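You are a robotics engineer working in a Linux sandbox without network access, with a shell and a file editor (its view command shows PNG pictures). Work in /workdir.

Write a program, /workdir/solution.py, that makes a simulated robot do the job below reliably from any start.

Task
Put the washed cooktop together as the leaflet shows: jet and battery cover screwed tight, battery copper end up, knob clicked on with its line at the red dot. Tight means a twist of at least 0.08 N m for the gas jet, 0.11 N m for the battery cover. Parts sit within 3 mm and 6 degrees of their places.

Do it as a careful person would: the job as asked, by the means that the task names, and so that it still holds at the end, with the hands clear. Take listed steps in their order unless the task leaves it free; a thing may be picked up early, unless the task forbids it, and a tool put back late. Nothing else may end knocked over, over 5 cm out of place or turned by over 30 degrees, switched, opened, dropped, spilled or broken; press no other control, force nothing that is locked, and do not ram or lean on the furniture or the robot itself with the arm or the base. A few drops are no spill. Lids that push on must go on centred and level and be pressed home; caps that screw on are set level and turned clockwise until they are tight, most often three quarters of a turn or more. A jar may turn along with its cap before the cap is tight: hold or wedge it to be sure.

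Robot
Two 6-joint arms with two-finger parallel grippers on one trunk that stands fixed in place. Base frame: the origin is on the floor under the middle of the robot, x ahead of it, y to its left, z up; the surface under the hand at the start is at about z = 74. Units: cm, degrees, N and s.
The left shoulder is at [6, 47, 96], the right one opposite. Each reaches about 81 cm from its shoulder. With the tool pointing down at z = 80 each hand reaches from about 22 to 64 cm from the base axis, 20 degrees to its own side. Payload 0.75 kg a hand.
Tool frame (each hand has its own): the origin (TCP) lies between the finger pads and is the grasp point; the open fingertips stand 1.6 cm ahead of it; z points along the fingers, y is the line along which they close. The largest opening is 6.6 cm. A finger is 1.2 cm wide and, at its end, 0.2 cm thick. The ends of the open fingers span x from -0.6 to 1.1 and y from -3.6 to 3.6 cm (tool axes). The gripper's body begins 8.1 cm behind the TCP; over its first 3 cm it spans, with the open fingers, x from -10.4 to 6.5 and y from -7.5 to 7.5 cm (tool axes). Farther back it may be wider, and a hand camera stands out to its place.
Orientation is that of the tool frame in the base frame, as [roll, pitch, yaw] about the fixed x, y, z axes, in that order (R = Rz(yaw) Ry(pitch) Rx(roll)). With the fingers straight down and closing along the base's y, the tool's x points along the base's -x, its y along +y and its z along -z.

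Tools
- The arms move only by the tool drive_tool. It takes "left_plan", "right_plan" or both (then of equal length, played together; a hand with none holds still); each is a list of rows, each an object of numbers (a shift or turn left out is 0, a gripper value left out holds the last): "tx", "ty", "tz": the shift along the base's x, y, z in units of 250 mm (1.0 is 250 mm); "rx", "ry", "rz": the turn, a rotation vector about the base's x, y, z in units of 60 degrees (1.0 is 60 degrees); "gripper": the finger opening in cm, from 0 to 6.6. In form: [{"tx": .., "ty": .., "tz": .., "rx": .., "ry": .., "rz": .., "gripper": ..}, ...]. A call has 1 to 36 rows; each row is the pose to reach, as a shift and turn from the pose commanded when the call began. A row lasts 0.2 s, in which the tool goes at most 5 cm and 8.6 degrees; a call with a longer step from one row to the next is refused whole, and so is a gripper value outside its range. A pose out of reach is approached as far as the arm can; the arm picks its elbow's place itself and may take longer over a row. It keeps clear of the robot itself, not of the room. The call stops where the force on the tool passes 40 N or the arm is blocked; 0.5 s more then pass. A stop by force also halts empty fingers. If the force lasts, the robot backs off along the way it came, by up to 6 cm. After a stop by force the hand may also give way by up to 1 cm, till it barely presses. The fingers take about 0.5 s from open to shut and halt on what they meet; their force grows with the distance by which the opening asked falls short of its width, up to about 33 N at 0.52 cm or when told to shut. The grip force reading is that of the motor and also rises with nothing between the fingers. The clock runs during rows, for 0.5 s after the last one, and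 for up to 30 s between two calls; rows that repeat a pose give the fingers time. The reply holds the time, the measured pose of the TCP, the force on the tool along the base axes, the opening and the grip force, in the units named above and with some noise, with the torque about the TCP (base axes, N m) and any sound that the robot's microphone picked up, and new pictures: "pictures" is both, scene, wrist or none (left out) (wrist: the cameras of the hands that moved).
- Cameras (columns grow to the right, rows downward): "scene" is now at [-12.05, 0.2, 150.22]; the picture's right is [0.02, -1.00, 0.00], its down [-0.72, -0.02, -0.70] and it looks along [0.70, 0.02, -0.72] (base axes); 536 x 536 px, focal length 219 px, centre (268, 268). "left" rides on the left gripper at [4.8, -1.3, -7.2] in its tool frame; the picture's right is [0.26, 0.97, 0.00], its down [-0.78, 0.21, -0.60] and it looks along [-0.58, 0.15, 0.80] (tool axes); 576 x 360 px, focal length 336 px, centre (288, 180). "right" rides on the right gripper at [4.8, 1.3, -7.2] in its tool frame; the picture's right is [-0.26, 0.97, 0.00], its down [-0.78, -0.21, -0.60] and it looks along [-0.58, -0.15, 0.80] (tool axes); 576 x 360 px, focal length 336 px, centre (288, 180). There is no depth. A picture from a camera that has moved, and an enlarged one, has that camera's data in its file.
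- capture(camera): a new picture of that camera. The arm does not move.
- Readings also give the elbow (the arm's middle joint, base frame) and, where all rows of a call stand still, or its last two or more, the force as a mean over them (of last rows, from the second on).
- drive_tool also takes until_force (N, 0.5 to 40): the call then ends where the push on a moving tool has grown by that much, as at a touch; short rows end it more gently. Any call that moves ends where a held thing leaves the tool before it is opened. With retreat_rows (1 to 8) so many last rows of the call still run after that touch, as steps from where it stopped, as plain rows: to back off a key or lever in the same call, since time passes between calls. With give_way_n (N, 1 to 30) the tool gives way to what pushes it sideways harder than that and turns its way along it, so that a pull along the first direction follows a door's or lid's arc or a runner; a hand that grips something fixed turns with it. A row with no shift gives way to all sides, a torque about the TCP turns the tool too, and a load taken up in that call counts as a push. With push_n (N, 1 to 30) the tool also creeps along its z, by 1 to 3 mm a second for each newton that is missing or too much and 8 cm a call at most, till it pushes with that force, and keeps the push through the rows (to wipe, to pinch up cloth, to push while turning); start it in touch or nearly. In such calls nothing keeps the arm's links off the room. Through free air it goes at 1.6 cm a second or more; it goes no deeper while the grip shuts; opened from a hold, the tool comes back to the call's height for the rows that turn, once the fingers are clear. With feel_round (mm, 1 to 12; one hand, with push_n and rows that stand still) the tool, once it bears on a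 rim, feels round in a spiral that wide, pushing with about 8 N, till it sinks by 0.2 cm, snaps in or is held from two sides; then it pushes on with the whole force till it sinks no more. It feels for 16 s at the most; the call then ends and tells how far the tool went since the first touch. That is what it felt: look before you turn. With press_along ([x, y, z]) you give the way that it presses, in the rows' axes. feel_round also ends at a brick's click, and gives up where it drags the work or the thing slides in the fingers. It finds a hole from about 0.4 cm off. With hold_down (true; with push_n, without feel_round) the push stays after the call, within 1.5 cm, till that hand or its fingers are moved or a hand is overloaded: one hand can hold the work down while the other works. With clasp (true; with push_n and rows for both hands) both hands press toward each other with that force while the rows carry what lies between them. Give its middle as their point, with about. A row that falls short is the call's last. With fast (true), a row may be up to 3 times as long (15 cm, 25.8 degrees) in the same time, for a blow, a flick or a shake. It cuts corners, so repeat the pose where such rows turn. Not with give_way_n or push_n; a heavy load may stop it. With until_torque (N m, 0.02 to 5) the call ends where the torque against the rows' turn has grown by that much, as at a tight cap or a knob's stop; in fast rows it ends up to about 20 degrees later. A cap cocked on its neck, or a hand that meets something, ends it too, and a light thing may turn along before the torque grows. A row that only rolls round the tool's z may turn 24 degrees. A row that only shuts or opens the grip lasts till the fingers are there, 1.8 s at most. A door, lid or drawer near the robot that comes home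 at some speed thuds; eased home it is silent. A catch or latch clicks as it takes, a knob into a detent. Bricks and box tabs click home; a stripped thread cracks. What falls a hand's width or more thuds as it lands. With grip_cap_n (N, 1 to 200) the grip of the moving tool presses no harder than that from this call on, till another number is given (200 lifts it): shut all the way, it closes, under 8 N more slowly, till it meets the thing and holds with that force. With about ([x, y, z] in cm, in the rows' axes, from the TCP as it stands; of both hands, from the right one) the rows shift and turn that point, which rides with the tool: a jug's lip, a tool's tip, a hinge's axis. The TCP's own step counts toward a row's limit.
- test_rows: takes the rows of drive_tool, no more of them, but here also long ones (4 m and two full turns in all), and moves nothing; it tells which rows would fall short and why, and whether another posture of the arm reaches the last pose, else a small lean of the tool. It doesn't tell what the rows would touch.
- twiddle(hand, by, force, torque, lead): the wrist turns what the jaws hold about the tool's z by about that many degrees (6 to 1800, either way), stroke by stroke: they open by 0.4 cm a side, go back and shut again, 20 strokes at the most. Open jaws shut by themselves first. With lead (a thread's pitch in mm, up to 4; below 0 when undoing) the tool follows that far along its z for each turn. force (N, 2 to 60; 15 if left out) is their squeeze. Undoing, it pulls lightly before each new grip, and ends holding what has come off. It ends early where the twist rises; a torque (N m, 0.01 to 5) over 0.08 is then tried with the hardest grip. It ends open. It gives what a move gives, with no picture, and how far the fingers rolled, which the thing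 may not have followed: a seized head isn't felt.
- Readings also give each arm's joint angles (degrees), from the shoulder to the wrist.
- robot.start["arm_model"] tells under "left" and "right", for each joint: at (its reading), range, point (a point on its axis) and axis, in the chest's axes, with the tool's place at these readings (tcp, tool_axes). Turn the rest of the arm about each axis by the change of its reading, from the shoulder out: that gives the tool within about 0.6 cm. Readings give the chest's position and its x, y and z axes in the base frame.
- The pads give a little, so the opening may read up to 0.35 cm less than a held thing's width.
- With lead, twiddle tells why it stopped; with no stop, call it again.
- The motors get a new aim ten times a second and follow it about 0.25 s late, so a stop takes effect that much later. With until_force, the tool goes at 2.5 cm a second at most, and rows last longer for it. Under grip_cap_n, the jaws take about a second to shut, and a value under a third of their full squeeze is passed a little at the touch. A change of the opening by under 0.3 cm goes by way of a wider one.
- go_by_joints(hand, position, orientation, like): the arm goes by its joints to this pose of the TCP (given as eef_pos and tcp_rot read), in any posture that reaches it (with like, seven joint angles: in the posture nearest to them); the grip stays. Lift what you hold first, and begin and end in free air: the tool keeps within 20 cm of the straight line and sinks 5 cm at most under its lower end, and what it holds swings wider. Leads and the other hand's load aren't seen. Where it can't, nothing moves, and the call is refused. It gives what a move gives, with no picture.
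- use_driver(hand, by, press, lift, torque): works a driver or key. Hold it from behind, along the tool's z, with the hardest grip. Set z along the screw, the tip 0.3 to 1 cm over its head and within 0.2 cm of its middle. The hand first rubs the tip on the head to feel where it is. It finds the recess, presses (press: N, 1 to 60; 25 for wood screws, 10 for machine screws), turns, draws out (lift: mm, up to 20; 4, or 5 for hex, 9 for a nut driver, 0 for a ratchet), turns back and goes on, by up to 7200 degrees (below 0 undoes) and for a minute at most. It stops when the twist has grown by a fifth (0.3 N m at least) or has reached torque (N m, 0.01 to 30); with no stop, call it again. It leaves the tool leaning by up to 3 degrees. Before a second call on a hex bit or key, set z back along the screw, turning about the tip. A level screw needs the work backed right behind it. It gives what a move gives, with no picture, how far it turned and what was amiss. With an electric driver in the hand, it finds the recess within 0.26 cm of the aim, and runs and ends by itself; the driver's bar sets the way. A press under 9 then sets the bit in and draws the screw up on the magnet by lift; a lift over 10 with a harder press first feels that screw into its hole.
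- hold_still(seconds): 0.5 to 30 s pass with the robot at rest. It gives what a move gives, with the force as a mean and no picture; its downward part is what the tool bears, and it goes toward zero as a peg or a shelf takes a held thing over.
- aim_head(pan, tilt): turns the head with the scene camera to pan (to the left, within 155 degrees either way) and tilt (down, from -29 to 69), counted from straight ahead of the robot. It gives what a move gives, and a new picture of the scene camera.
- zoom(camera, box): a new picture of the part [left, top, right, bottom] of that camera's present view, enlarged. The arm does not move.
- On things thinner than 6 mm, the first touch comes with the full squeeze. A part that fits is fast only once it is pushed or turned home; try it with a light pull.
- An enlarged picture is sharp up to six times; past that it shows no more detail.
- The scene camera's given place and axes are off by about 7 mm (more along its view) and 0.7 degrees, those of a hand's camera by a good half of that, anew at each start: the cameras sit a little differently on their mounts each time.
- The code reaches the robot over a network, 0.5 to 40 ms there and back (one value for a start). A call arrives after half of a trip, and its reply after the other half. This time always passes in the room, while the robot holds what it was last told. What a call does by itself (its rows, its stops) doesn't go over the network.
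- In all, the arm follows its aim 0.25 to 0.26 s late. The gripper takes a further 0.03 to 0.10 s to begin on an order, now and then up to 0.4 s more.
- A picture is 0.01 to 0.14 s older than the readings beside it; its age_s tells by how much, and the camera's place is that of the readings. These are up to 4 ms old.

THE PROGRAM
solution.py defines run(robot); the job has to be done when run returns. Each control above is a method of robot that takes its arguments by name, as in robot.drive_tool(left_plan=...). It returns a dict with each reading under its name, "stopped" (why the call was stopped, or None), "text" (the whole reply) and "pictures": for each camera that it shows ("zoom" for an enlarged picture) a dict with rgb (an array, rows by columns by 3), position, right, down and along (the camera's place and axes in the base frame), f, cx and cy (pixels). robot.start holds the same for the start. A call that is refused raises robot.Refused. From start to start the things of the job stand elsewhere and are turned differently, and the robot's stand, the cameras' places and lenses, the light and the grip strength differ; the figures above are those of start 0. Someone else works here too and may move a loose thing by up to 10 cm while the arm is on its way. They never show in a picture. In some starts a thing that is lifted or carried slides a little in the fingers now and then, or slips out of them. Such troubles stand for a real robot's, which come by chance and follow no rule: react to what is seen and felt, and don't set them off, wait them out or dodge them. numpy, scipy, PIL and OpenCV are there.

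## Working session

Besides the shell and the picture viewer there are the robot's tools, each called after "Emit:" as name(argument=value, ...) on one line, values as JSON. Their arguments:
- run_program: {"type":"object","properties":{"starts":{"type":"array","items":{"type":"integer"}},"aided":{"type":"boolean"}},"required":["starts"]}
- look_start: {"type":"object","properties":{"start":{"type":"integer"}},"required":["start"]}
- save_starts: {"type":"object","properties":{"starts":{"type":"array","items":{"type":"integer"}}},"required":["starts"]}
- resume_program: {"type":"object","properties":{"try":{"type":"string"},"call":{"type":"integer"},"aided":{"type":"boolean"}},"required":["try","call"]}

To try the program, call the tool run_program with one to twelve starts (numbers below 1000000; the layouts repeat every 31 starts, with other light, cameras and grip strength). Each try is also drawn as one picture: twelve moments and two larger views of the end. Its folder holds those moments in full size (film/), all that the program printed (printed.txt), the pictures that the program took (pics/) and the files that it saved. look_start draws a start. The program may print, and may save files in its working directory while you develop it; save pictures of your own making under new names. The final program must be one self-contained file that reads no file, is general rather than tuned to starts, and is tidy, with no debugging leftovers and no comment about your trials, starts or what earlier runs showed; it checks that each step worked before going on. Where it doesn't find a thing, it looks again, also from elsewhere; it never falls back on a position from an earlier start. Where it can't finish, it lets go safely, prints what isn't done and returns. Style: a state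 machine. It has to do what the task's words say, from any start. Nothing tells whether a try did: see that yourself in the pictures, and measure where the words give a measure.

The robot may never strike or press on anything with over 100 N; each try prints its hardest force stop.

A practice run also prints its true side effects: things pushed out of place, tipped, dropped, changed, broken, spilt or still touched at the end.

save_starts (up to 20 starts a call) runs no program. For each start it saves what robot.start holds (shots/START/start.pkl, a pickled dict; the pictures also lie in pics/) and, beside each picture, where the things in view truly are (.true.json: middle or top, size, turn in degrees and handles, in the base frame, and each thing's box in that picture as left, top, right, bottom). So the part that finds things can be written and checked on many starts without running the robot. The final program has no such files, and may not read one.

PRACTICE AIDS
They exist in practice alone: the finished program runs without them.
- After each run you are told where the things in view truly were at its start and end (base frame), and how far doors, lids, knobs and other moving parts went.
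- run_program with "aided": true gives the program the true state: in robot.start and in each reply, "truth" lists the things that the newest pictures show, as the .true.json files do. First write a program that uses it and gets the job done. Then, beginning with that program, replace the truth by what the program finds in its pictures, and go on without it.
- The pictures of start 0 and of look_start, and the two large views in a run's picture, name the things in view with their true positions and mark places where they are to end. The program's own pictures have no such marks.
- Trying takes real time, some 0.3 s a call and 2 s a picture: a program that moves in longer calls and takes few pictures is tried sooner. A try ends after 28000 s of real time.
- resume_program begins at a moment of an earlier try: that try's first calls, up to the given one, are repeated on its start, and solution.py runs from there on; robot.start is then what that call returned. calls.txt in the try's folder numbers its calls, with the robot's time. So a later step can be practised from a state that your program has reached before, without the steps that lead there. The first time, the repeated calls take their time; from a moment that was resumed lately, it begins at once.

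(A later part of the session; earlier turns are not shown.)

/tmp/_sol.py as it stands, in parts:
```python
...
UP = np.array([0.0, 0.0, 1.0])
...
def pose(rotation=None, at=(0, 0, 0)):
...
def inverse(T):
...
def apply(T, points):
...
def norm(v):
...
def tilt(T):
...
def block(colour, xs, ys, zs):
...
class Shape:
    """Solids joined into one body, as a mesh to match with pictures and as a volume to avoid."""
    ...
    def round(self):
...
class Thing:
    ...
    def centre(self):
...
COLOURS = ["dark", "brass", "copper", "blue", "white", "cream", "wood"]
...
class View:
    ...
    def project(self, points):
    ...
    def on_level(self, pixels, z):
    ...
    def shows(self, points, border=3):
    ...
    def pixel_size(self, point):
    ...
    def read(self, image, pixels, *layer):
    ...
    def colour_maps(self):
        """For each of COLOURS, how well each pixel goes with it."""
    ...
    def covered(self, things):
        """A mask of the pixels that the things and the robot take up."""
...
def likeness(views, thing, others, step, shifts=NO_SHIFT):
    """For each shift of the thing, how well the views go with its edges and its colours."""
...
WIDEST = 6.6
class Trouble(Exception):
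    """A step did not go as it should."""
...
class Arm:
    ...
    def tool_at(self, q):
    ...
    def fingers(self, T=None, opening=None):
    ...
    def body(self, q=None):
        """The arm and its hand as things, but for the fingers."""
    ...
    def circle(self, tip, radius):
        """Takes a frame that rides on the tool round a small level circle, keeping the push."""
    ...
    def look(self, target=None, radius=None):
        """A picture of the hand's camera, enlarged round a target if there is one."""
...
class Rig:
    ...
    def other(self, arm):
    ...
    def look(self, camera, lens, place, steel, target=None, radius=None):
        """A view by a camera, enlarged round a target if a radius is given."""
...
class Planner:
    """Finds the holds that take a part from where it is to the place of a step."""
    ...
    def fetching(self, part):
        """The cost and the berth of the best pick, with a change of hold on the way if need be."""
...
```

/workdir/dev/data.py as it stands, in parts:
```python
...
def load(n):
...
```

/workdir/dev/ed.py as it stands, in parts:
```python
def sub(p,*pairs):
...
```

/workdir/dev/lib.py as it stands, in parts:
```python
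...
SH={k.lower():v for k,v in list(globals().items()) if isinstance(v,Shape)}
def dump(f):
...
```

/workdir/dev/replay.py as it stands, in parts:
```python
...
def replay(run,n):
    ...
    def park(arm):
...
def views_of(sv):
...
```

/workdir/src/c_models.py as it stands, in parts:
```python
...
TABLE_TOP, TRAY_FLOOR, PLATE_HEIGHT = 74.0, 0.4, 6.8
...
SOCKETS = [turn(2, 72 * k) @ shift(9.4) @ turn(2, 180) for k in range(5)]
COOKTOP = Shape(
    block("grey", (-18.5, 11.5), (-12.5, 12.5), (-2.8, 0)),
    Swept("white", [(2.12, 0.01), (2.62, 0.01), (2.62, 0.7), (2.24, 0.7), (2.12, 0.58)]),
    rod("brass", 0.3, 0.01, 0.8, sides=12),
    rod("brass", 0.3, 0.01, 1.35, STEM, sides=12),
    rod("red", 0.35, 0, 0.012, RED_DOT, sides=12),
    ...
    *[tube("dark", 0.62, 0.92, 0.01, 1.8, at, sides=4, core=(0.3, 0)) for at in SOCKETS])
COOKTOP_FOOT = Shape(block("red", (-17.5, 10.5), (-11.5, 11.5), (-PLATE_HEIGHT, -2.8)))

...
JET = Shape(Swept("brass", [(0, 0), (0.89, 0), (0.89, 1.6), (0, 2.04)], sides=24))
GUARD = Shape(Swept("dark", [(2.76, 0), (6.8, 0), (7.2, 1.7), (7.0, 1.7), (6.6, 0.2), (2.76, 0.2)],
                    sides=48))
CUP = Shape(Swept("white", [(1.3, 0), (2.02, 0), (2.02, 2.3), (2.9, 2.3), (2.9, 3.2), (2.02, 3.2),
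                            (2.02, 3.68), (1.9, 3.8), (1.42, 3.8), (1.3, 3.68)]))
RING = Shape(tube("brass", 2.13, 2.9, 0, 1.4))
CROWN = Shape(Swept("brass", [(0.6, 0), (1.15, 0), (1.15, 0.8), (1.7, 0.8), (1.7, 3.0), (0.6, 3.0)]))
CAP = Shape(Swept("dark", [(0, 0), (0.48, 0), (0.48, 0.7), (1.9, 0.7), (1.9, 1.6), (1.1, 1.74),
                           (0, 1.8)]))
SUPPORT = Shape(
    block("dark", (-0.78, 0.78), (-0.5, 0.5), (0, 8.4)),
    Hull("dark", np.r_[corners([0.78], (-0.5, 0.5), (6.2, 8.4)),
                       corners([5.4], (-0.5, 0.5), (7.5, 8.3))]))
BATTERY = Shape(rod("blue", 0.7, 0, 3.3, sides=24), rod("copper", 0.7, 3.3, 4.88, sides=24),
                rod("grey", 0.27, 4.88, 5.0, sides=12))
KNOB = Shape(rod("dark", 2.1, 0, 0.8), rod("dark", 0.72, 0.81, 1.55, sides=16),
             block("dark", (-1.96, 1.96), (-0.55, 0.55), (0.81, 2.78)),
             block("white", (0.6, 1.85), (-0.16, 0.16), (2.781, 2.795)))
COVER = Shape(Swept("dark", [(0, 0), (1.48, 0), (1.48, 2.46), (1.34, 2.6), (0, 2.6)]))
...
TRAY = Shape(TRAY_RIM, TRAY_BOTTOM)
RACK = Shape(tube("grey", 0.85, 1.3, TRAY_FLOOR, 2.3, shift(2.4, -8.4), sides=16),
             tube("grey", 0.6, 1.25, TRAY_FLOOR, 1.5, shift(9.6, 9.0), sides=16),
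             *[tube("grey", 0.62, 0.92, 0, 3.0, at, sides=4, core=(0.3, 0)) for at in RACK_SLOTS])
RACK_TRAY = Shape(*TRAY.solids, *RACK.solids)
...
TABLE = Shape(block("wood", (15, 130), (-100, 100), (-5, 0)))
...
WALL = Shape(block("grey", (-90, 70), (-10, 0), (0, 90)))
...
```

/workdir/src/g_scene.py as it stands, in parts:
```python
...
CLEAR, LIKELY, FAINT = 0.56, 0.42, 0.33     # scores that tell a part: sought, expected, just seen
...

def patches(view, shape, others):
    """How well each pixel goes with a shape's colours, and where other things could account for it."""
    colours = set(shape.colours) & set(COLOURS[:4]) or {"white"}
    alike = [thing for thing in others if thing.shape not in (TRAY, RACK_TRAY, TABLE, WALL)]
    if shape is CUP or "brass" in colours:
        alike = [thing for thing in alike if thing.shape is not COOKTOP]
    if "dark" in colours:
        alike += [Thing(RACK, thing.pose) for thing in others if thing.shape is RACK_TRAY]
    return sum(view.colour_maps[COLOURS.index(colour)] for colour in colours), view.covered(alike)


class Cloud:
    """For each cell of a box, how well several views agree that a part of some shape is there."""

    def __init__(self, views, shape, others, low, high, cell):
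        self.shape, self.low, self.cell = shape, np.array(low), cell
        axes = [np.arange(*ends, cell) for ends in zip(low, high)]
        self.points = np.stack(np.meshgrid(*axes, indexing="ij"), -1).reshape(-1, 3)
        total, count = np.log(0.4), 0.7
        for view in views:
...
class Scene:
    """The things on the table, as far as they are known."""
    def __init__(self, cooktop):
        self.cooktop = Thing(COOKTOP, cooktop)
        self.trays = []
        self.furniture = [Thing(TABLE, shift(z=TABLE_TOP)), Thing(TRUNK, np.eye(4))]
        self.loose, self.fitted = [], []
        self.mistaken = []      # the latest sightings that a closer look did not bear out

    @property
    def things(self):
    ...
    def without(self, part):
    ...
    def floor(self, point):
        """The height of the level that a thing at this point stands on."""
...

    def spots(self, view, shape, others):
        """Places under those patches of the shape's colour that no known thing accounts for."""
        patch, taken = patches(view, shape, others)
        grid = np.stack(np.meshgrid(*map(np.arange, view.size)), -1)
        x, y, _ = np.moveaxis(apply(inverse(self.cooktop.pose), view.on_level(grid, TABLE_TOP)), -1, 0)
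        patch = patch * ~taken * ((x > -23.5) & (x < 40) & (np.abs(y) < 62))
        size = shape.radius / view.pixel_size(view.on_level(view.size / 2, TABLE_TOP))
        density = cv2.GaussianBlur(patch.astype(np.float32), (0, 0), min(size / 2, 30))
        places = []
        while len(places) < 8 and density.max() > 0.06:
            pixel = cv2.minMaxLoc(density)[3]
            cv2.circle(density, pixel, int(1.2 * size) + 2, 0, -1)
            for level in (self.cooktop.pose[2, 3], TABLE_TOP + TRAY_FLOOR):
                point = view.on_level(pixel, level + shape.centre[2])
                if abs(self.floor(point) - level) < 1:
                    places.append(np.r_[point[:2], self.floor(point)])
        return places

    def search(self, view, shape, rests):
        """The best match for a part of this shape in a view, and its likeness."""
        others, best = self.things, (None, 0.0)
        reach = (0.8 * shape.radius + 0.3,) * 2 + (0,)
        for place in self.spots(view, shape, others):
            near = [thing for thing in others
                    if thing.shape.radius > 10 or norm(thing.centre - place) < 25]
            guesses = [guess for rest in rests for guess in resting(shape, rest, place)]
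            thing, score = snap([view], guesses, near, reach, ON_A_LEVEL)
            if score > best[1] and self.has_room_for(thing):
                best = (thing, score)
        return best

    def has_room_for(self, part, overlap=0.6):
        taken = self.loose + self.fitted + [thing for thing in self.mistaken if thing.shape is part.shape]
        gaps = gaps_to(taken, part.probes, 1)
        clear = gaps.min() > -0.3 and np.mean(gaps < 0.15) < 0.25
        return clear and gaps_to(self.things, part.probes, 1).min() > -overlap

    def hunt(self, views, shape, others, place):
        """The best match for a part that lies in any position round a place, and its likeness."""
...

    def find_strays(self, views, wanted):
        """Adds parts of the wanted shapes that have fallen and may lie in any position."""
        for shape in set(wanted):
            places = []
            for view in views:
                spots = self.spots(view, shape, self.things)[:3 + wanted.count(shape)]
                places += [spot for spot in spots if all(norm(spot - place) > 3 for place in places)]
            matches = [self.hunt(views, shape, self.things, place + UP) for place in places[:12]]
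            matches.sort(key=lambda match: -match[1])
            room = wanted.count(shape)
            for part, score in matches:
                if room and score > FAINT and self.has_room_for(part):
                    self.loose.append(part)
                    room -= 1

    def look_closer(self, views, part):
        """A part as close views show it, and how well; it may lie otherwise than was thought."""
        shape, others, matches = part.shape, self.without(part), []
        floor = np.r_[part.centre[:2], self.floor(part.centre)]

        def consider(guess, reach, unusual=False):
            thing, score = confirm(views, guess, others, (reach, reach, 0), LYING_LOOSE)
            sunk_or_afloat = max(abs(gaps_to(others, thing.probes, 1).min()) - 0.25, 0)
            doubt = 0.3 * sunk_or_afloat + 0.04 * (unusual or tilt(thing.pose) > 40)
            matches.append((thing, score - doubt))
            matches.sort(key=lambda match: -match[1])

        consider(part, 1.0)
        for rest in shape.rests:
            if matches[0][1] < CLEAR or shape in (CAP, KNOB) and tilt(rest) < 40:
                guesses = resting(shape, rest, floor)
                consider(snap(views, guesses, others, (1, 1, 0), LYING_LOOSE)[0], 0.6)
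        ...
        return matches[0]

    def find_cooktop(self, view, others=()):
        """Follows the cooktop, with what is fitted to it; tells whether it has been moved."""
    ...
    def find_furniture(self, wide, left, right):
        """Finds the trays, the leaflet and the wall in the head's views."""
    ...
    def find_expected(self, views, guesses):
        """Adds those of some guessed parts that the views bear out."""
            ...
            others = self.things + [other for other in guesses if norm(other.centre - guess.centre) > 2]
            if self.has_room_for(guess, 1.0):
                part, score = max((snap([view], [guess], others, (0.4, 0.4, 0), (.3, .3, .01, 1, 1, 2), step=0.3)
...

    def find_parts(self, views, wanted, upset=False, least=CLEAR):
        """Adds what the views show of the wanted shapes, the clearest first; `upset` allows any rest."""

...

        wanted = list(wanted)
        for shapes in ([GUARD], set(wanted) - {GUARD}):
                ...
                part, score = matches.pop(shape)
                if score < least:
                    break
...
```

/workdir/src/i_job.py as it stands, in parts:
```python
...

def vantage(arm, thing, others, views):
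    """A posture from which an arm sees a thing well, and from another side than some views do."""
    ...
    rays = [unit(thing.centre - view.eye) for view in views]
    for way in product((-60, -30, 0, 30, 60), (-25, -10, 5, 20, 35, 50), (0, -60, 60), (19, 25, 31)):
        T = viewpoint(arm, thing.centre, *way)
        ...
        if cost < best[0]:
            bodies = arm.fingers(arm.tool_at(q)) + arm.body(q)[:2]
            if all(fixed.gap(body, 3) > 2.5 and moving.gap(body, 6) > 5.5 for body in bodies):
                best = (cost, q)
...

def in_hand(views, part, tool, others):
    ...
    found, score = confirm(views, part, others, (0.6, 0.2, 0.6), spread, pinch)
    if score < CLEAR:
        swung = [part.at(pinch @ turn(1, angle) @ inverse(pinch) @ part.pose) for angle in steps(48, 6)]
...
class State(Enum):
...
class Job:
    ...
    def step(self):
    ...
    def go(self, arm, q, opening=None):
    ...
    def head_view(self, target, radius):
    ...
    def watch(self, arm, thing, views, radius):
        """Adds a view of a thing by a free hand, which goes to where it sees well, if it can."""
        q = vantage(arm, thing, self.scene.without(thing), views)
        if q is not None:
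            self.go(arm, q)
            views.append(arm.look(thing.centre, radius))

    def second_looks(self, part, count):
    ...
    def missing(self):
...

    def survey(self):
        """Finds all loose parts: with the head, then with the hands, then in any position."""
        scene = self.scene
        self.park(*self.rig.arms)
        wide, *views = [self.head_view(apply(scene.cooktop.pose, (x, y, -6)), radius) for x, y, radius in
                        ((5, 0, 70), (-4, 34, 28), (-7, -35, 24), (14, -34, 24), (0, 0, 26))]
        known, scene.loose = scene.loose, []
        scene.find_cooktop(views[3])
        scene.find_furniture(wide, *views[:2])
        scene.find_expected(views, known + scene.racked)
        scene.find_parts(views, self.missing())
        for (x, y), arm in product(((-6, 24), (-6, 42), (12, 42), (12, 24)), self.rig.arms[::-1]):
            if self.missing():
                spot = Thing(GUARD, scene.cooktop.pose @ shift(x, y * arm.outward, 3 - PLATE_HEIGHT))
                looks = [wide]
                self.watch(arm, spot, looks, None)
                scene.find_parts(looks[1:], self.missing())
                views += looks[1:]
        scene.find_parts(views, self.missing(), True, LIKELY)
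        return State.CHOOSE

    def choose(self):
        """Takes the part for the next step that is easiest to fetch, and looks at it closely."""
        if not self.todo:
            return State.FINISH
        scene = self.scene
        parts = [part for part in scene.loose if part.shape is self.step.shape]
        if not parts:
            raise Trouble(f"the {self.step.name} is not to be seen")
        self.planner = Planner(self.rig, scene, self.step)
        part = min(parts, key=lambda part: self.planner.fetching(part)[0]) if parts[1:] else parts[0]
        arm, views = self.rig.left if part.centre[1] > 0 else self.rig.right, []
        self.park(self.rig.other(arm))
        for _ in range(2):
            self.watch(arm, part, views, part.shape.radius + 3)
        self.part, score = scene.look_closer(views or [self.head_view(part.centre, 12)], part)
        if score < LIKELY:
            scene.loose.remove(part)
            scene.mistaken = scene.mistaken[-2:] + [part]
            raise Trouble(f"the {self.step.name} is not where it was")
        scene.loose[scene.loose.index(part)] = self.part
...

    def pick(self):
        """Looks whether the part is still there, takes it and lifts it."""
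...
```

```bash
cd /workdir && cat > /tmp/e6.py <<'EOF'
exec(open('/workdir/dev/ed.py').read())
sub('src/c_models.py',
 ('''COOKTOP_FOOT = ''','''COOKTOP_TRIM = Shape(*COOKTOP.solids[1:], block("grey", (-18.5, -18.4), (-12.5, 12.5), (-2.8, 0)),
                     *[block("grey", (-18.5, 11.5), (y - 0.05, y + 0.05), (-2.8, 0)) for y in (-12.5, 12.5)])
COOKTOP_FOOT = '''))
s=open('/workdir/src/g_scene.py').read()
def cut(s,a,b,new):
    i=s.index(a); j=s.index(b,i); return s[:i]+new+s[j:]
s=cut(s,'def patches(','class Cloud','''def patches(view, shape, others):
    """How well each pixel goes with a shape's colours, and where other things could account for it."""
    colours = set(shape.colours) & set(COLOURS[:4]) or {"white"}
    alike = [thing for thing in others if thing.shape not in (COOKTOP, TRAY, RACK_TRAY, TABLE, WALL)]
    if "dark" in colours:
        trims = {COOKTOP: COOKTOP_TRIM, RACK_TRAY: RACK}
        alike += [Thing(trims[thing.shape], thing.pose) for thing in others if thing.shape in trims]
    return sum(view.colour_maps[COLOURS.index(colour)] for colour in colours), view.covered(alike)


''')
s=cut(s,'    def spots(','    def search(','''    def spots(self, view, shape):
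        """The strength and the place of the patches of a shape's colour that nothing accounts for."""
        patch, taken = patches(view, shape, self.things)
        points = view.on_level(np.stack(np.meshgrid(*map(np.arange, view.size)), -1), TABLE_TOP)
        x, y, _ = np.moveaxis(apply(inverse(self.cooktop.pose), points), -1, 0)
        usual = 0
        for old, things in self.backdrop:
            was, known = patches(old, shape, things)
            was = cv2.dilate((was * ~known).astype(np.float32), np.ones((3, 3), np.uint8))
            usual = np.maximum(usual, old.read(was, old.project(points)) * old.shows(points, 0))
        patch = (patch - 0.85 * usual).clip(0) * ~taken * ((x > -23.5) & (x < 40) & (np.abs(y) < 62))
        size = shape.radius / view.pixel_size(view.on_level(view.size / 2, TABLE_TOP))
        density = cv2.GaussianBlur(patch.astype(np.float32), (0, 0), min(size / 2, 30))
        spots = []
        while len(spots) < 8 and density.max() > 0.06:
            _, strength, _, pixel = cv2.minMaxLoc(density)
            cv2.circle(density, pixel, int(1.2 * size) + 2, 0, -1)
            for level in (self.cooktop.pose[2, 3], TABLE_TOP + TRAY_FLOOR):
                point = view.on_level(pixel, level + min(shape.centre[2], 2.5))
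                if abs(self.floor(point) - level) < 1:
                    spots.append((strength, np.r_[point[:2], self.floor(point)]))
        return spots

''')
s=cut(s,'    def find_strays(','    def look_closer(','')
s=cut(s,'    def find_parts(','''        wanted = list(wanted)''','''    def find_parts(self, views, wanted):
        """Adds what the views show of the wanted shapes, standing upright, the clearest first."""

        def search(shape):
            return max((self.search(view, shape) for view in views),
                       key=lambda match: match[1], default=(None, 0))

''')
open('/workdir/src/g_scene.py','w').write(s)
sub('src/g_scene.py',
 ('''    def search(self, view, shape, rests):
        """The best match for a part of this shape in a view, and its likeness."""
        others, best = self.things, (None, 0.0)
''','''    def search(self, view, shape):
        """The best match for an upright part of this shape in a view, and its likeness."""
        others, best = self.things, (None, 0.0)
        rests = [rest for rest in shape.rests if tilt(rest) < 40]
'''),
 ('for place in self.spots(view, shape, others):','for _, place in self.spots(view, shape):'),
 ('''            if score > best[1] and self.has_room_for(thing):
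''','''            if score > best[1] and self.has_room_for(thing, self.mistaken):
'''),
 ('''    def has_room_for(self, part, overlap=0.6):
        taken = self.loose + self.fitted + [thing for thing in self.mistaken if thing.shape is part.shape]
''','''    def has_room_for(self, part, barred=(), overlap=0.6):
        taken = self.loose + self.fitted + [thing for thing in barred if thing.shape is part.shape]
'''),
 ('if self.has_room_for(guess, 1.0):','if self.has_room_for(guess, self.mistaken, 1.0):'),
 ('if score < least:','if score < CLEAR:'),
 ('''        self.mistaken = []      # the latest sightings that a closer look did not bear out
''','''        self.mistaken = []      # the latest sightings that a closer look did not bear out
        self.backdrop = []      # the head's first views, each with the things that were there then
'''))
s=open('/workdir/src/i_job.py').read()
s=cut(s,'    def survey(','    def pick(','''    def survey(self):
        """Finds all loose parts: with the head, then with the hands, then in any position."""
        scene = self.scene
        self.park(*self.rig.arms)
        wide, *views = [self.head_view(apply(scene.cooktop.pose, (x, y, -6)), radius) for x, y, radius in
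                        ((5, 0, 70), (-4, 34, 28), (-7, -35, 24), (14, -34, 24), (0, 0, 26))]
        known, scene.loose = scene.loose, []
        scene.find_cooktop(views[3])
        scene.find_furniture(wide, *views[:2])
        scene.find_expected(views, known + scene.racked)
        scene.find_parts(views, self.missing())
        if scene.backdrop:
            self.track_down(views, 2)
        for (x, y), arm in product(((-6, 24), (-6, 42), (12, 42), (12, 24)), self.rig.arms[::-1]):
            if self.missing():
                place = apply(scene.cooktop.pose, (x, y * arm.outward, -PLATE_HEIGHT))
                scene.find_parts(self.wide_looks(arm, place, 1, wide), self.missing())
        self.track_down(views, 4)
        if not scene.backdrop and not self.missing():
            scene.backdrop = [(view, scene.things) for view in views]
        return State.CHOOSE

    def choose(self):
        """Takes the part for the next step that is easiest to fetch, and looks at it closely."""
        if not self.todo:
            return State.FINISH
        scene = self.scene
        parts = [part for part in scene.loose if part.shape is self.step.shape]
        if not parts:
            raise Trouble(f"the {self.step.name} is not to be seen")
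        self.planner = Planner(self.rig, scene, self.step)
        part = min(parts, key=lambda part: self.planner.fetching(part)[0]) if parts[1:] else parts[0]
        scene.loose.remove(part)
        self.part, score = self.inspect(part)
        if score < LIKELY:
            scene.mistaken = scene.mistaken[-2:] + [part]
            raise Trouble(f"the {self.step.name} is not where it was")
        scene.loose.append(self.part)
        berth = self.planner.fetching(self.part)[1]
        if not berth:
            raise Trouble(f"there is no way to take hold of the {self.step.name}")
        self.berth = berth
        return State.PICK

''')
open('/workdir/src/i_job.py','w').write(s)
sub('src/i_job.py',
 ('''def vantage(arm, thing, others, views):''','''def vantage(arm, thing, others, views, distances):'''),
 ('(0, -60, 60), (19, 25, 31)):','(0, -60, 60), distances):'),
 ('bodies = arm.fingers(arm.tool_at(q)) + arm.body(q)[:2]\n            if all(fixed','bodies = arm.fingers(arm.tool_at(q), WIDEST) + arm.body(q)[:2]\n            if all(fixed'),
 ('''        q = vantage(arm, thing, self.scene.without(thing), views)
        if q is not None:
            self.go(arm, q)
            views.append(arm.look(thing.centre, radius))
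''','''        q = vantage(arm, thing, self.scene.without(thing), views, (19, 25, 31) if radius else (32, 38))
        if q is not None:
            self.go(arm, q, WIDEST)
            views.append(arm.look(thing.centre, radius))

    def arm_near(self, point):
        """The arm on the side of a point; the other one makes way."""
        arm = self.rig.left if point[1] > 0 else self.rig.right
        self.park(self.rig.other(arm))
        return arm

    def wide_looks(self, arm, place, count, head_view):
        """Views of all that is round a place, from other sides than the head's."""
        views = [head_view]
        for _ in range(count):
            self.watch(arm, Thing(GUARD, pose(at=place + 2 * UP)), views, None)
        return views[1:]

    def inspect(self, guess):
        """A loose part that the scene does not list, as a hand sees it from near, and how well."""
        arm, views = self.arm_near(guess.centre), []
        self.scene.loose.append(guess)
        for _ in range(2):
            self.watch(arm, guess, views, guess.shape.radius + 3)
        self.scene.loose.remove(guess)
        return self.scene.look_closer(views or [self.head_view(guess.centre, 12)], guess)

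    def track_down(self, views, count):
        """Looks for missing parts, in any position, at the strongest patches in the head's views."""
        scene = self.scene
        for shape in self.missing():
            spots = [spot for view in views for spot in scene.spots(view, shape)]
            spots.sort(key=lambda spot: -spot[0])
            for _ in range(min(count, len(spots))):
                place = spots[0][1]
                looks = self.wide_looks(self.arm_near(place), place, 2, views[0])
                part, score = scene.hunt(views + looks, shape, scene.things, place + UP)
                if score > FAINT - 0.1:
                    part, score = self.inspect(part)
                if score > LIKELY and scene.has_room_for(part):
                    scene.loose.append(part)
                    break
                spots = [spot for spot in spots if norm(spot[1] - place) > 4] + spots[:1]
'''))
EOF
python3 /tmp/e6.py; cat > dev/st.py <<'EOF'
# strays offline: st.py START survey-indices...
exec(open('/workdir/dev/replay.py').read().split("if __name__")[0])
n=int(sys.argv[1]); SV=pickle.load(open(f'/tmp/sv_026_{n}.pkl','rb'))
KEY={'pan support fi':SUPPORT,'gas jet':JET,'igniter batter':BATTERY,'gas knob':KNOB,'battery cover':COVER,'burner cap':CAP}
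def scene(k,want):
    sv=SV[k]; V=views_of(sv); wide,*hv=V[:5]; f=f'/tmp/sc_{n}_{k}.pkl'; sc=Scene(sv['W'])
    if os.path.exists(f): sc.trays,sc.furniture,sc.loose=[[Thing(SH[s],T) for s,T in L] for L in pickle.load(open(f,'rb'))]
    else:
        sc.find_furniture(wide,*hv[:2]); sc.find_expected(hv,sc.racked+[Thing(SUPPORT,sv['W']@s) for s in SOCKETS])
        sc.find_parts(hv,[s for s in (JET,GUARD,CUP,RING,CROWN,CAP,BATTERY,KNOB,COVER) if s not in want])
        NM={id(v):k for k,v in SH.items()}; pickle.dump([[(NM[id(t.shape)],t.pose) for t in L] for L in (sc.trays,sc.furniture,sc.loose)],open(f,'wb'))
    return sc,V[1:]
s0,V0=scene(0,[])
for k in map(int,sys.argv[2:]):
    tr=[t for t in SV[k]['truth'] if t[2]>40]; want=[KEY[t[0]] for t in tr] or [JET if n==16 else COVER]
    sc,V=scene(k,want); sc.backdrop=[(v,s0.things) for v in V0[:4]]; t=time.time()
    spots=sorted([s for v in V[:4] for s in sc.spots(v,want[0])],key=lambda s:-s[0])
    print(n,k,'known',len(s0.loose),len(sc.loose),'truth',[x[1:] for x in tr],'%.0fs'%(time.time()-t),'\n    ',[(round(a,2),p[:2].round().tolist()) for a,p in spots[:7]],flush=True)
EOF
( (python3 dev/st.py 0 2 3;python3 dev/st.py 7 2 4; python3 dev/st.py 5 5) > /tmp/a.txt 2>&1 & (python3 dev/st.py 3 2 4 5 12; python3 dev/st.py 16 1) > /tmp/b.txt 2>&1; wait); cat /tmp/a.txt /tmp/b.txt
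```

```text
0 2 known 13 11 truth [([40.9, -23.9, 76.8], 78), ([27.6, -35.9, 74.9], 90)] 1s 
     [(0.36, [30.0, -35.0]), (0.36, [42.0, -21.0]), (0.32, [31.0, -35.0]), (0.31, [42.0, -21.0]), (0.31, [42.0, -22.0]), (0.25, [26.0, -38.0]), (0.17, [44.0, -27.0])]
0 3 known 13 11 truth [([40.2, -23.5, 76.8], 118), ([27.6, -35.9, 74.9], 90), ([35.5, -34.0, 75.3], 58)] 1s 
     [(0.48, [36.0, -33.0]), (0.45, [37.0, -22.0]), (0.43, [36.0, -33.0]), (0.41, [38.0, -23.0]), (0.4, [31.0, -34.0]), (0.4, [31.0, -35.0]), (0.39, [38.0, -22.0])]
7 2 known 14 12 truth [([39.6, -18.9, 75.1], 61), ([44.5, -22.4, 76.7], 78)] 1s 
     [(0.53, [41.0, -19.0]), (0.49, [41.0, -19.0]), (0.47, [41.0, -19.0]), (0.39, [46.0, -22.0]), (0.33, [46.0, -24.0]), (0.29, [47.0, -23.0]), (0.27, [38.0, -23.0])]
7 4 known 14 12 truth [([38.6, -19.0, 75.1], 61), ([44.4, -22.4, 76.7], 78)] 1s 
     [(0.49, [39.0, -19.0]), (0.45, [39.0, -19.0]), (0.43, [39.0, -19.0]), (0.4, [45.0, -21.0]), (0.34, [46.0, -22.0]), (0.34, [46.0, -21.0]), (0.26, [37.0, -23.0])]
5 5 known 14 11 truth [] 0s 
     [(0.89, [37.0, 41.0]), (0.33, [39.0, 43.0]), (0.31, [36.0, 39.0]), (0.28, [40.0, 41.0]), (0.27, [35.0, 40.0]), (0.2, [36.0, 42.0]), (0.2, [38.0, 39.0])]
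3 2 known 14 13 truth [([37.1, -22.4, 75.1], 81)] 1s 
     [(0.39, [34.0, -24.0]), (0.39, [34.0, -21.0]), (0.34, [34.0, -19.0]), (0.18, [36.0, -26.0]), (0.17, [36.0, -17.0]), (0.15, [36.0, -16.0]), (0.07, [29.0, -21.0])]
3 4 known 14 12 truth [([37.1, -22.4, 75.1], 81), ([45.0, -36.4, 76.6], 76)] 1s 
     [(0.39, [34.0, -24.0]), (0.39, [34.0, -21.0]), (0.39, [46.0, -35.0]), (0.34, [34.0, -19.0]), (0.34, [46.0, -35.0]), (0.18, [36.0, -26.0]), (0.18, [47.0, -40.0])]
3 5 known 14 12 truth [([37.1, -22.4, 75.1], 81), ([44.9, -37.4, 76.7], 78)] 1s 
     [(0.39, [34.0, -24.0]), (0.39, [34.0, -21.0]), (0.38, [46.0, -36.0]), (0.34, [34.0, -19.0]), (0.33, [46.0, -35.0]), (0.19, [47.0, -40.0]), (0.18, [35.0, -26.0])]
3 12 known 14 12 truth [([37.1, -22.4, 75.1], 81), ([42.8, -42.0, 77.9], 90)] 1s 
     [(0.4, [34.0, -24.0]), (0.39, [34.0, -21.0]), (0.36, [45.0, -44.0]), (0.34, [34.0, -19.0]), (0.31, [45.0, -44.0]), (0.18, [35.0, -26.0]), (0.17, [36.0, -17.0])]
16 1 known 13 12 truth [] 1s 
     [(0.79, [56.0, -50.0]), (0.71, [56.0, -49.0]), (0.22, [56.0, -48.0]), (0.21, [57.0, -51.0]), (0.14, [56.0, -48.0]), (0.14, [57.0, -51.0]), (0.13, [55.0, -48.0])]
```

```bash
cd /workdir && ls && cat build.sh && wc -l src/*.py && python3 dev/lint.py | tail -20
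```

```text
build.sh
dev
exp
pics
runs
shots
solution.py
src
start0
tab.py
#!/bin/bash
cd /workdir; cat src/*.py "$@" > solution.py; python3 -c "import ast;ast.parse(open('/workdir/solution.py').read())"; wc -l solution.py
   105 src/a_math.py
   186 src/b_shapes.py
   129 src/c_models.py
   297 src/d_vision.py
   312 src/e_arm.py
    49 src/f_calib.py
   266 src/g_scene.py
   358 src/h_plan.py
   587 src/i_job.py
  2289 total
undefined set()
unused ['align', 'check', 'choose', 'click', 'hand_over', 'insert', 'put_down', 'recover', 'start_thread', 'tighten']
self attrs missing set()
```

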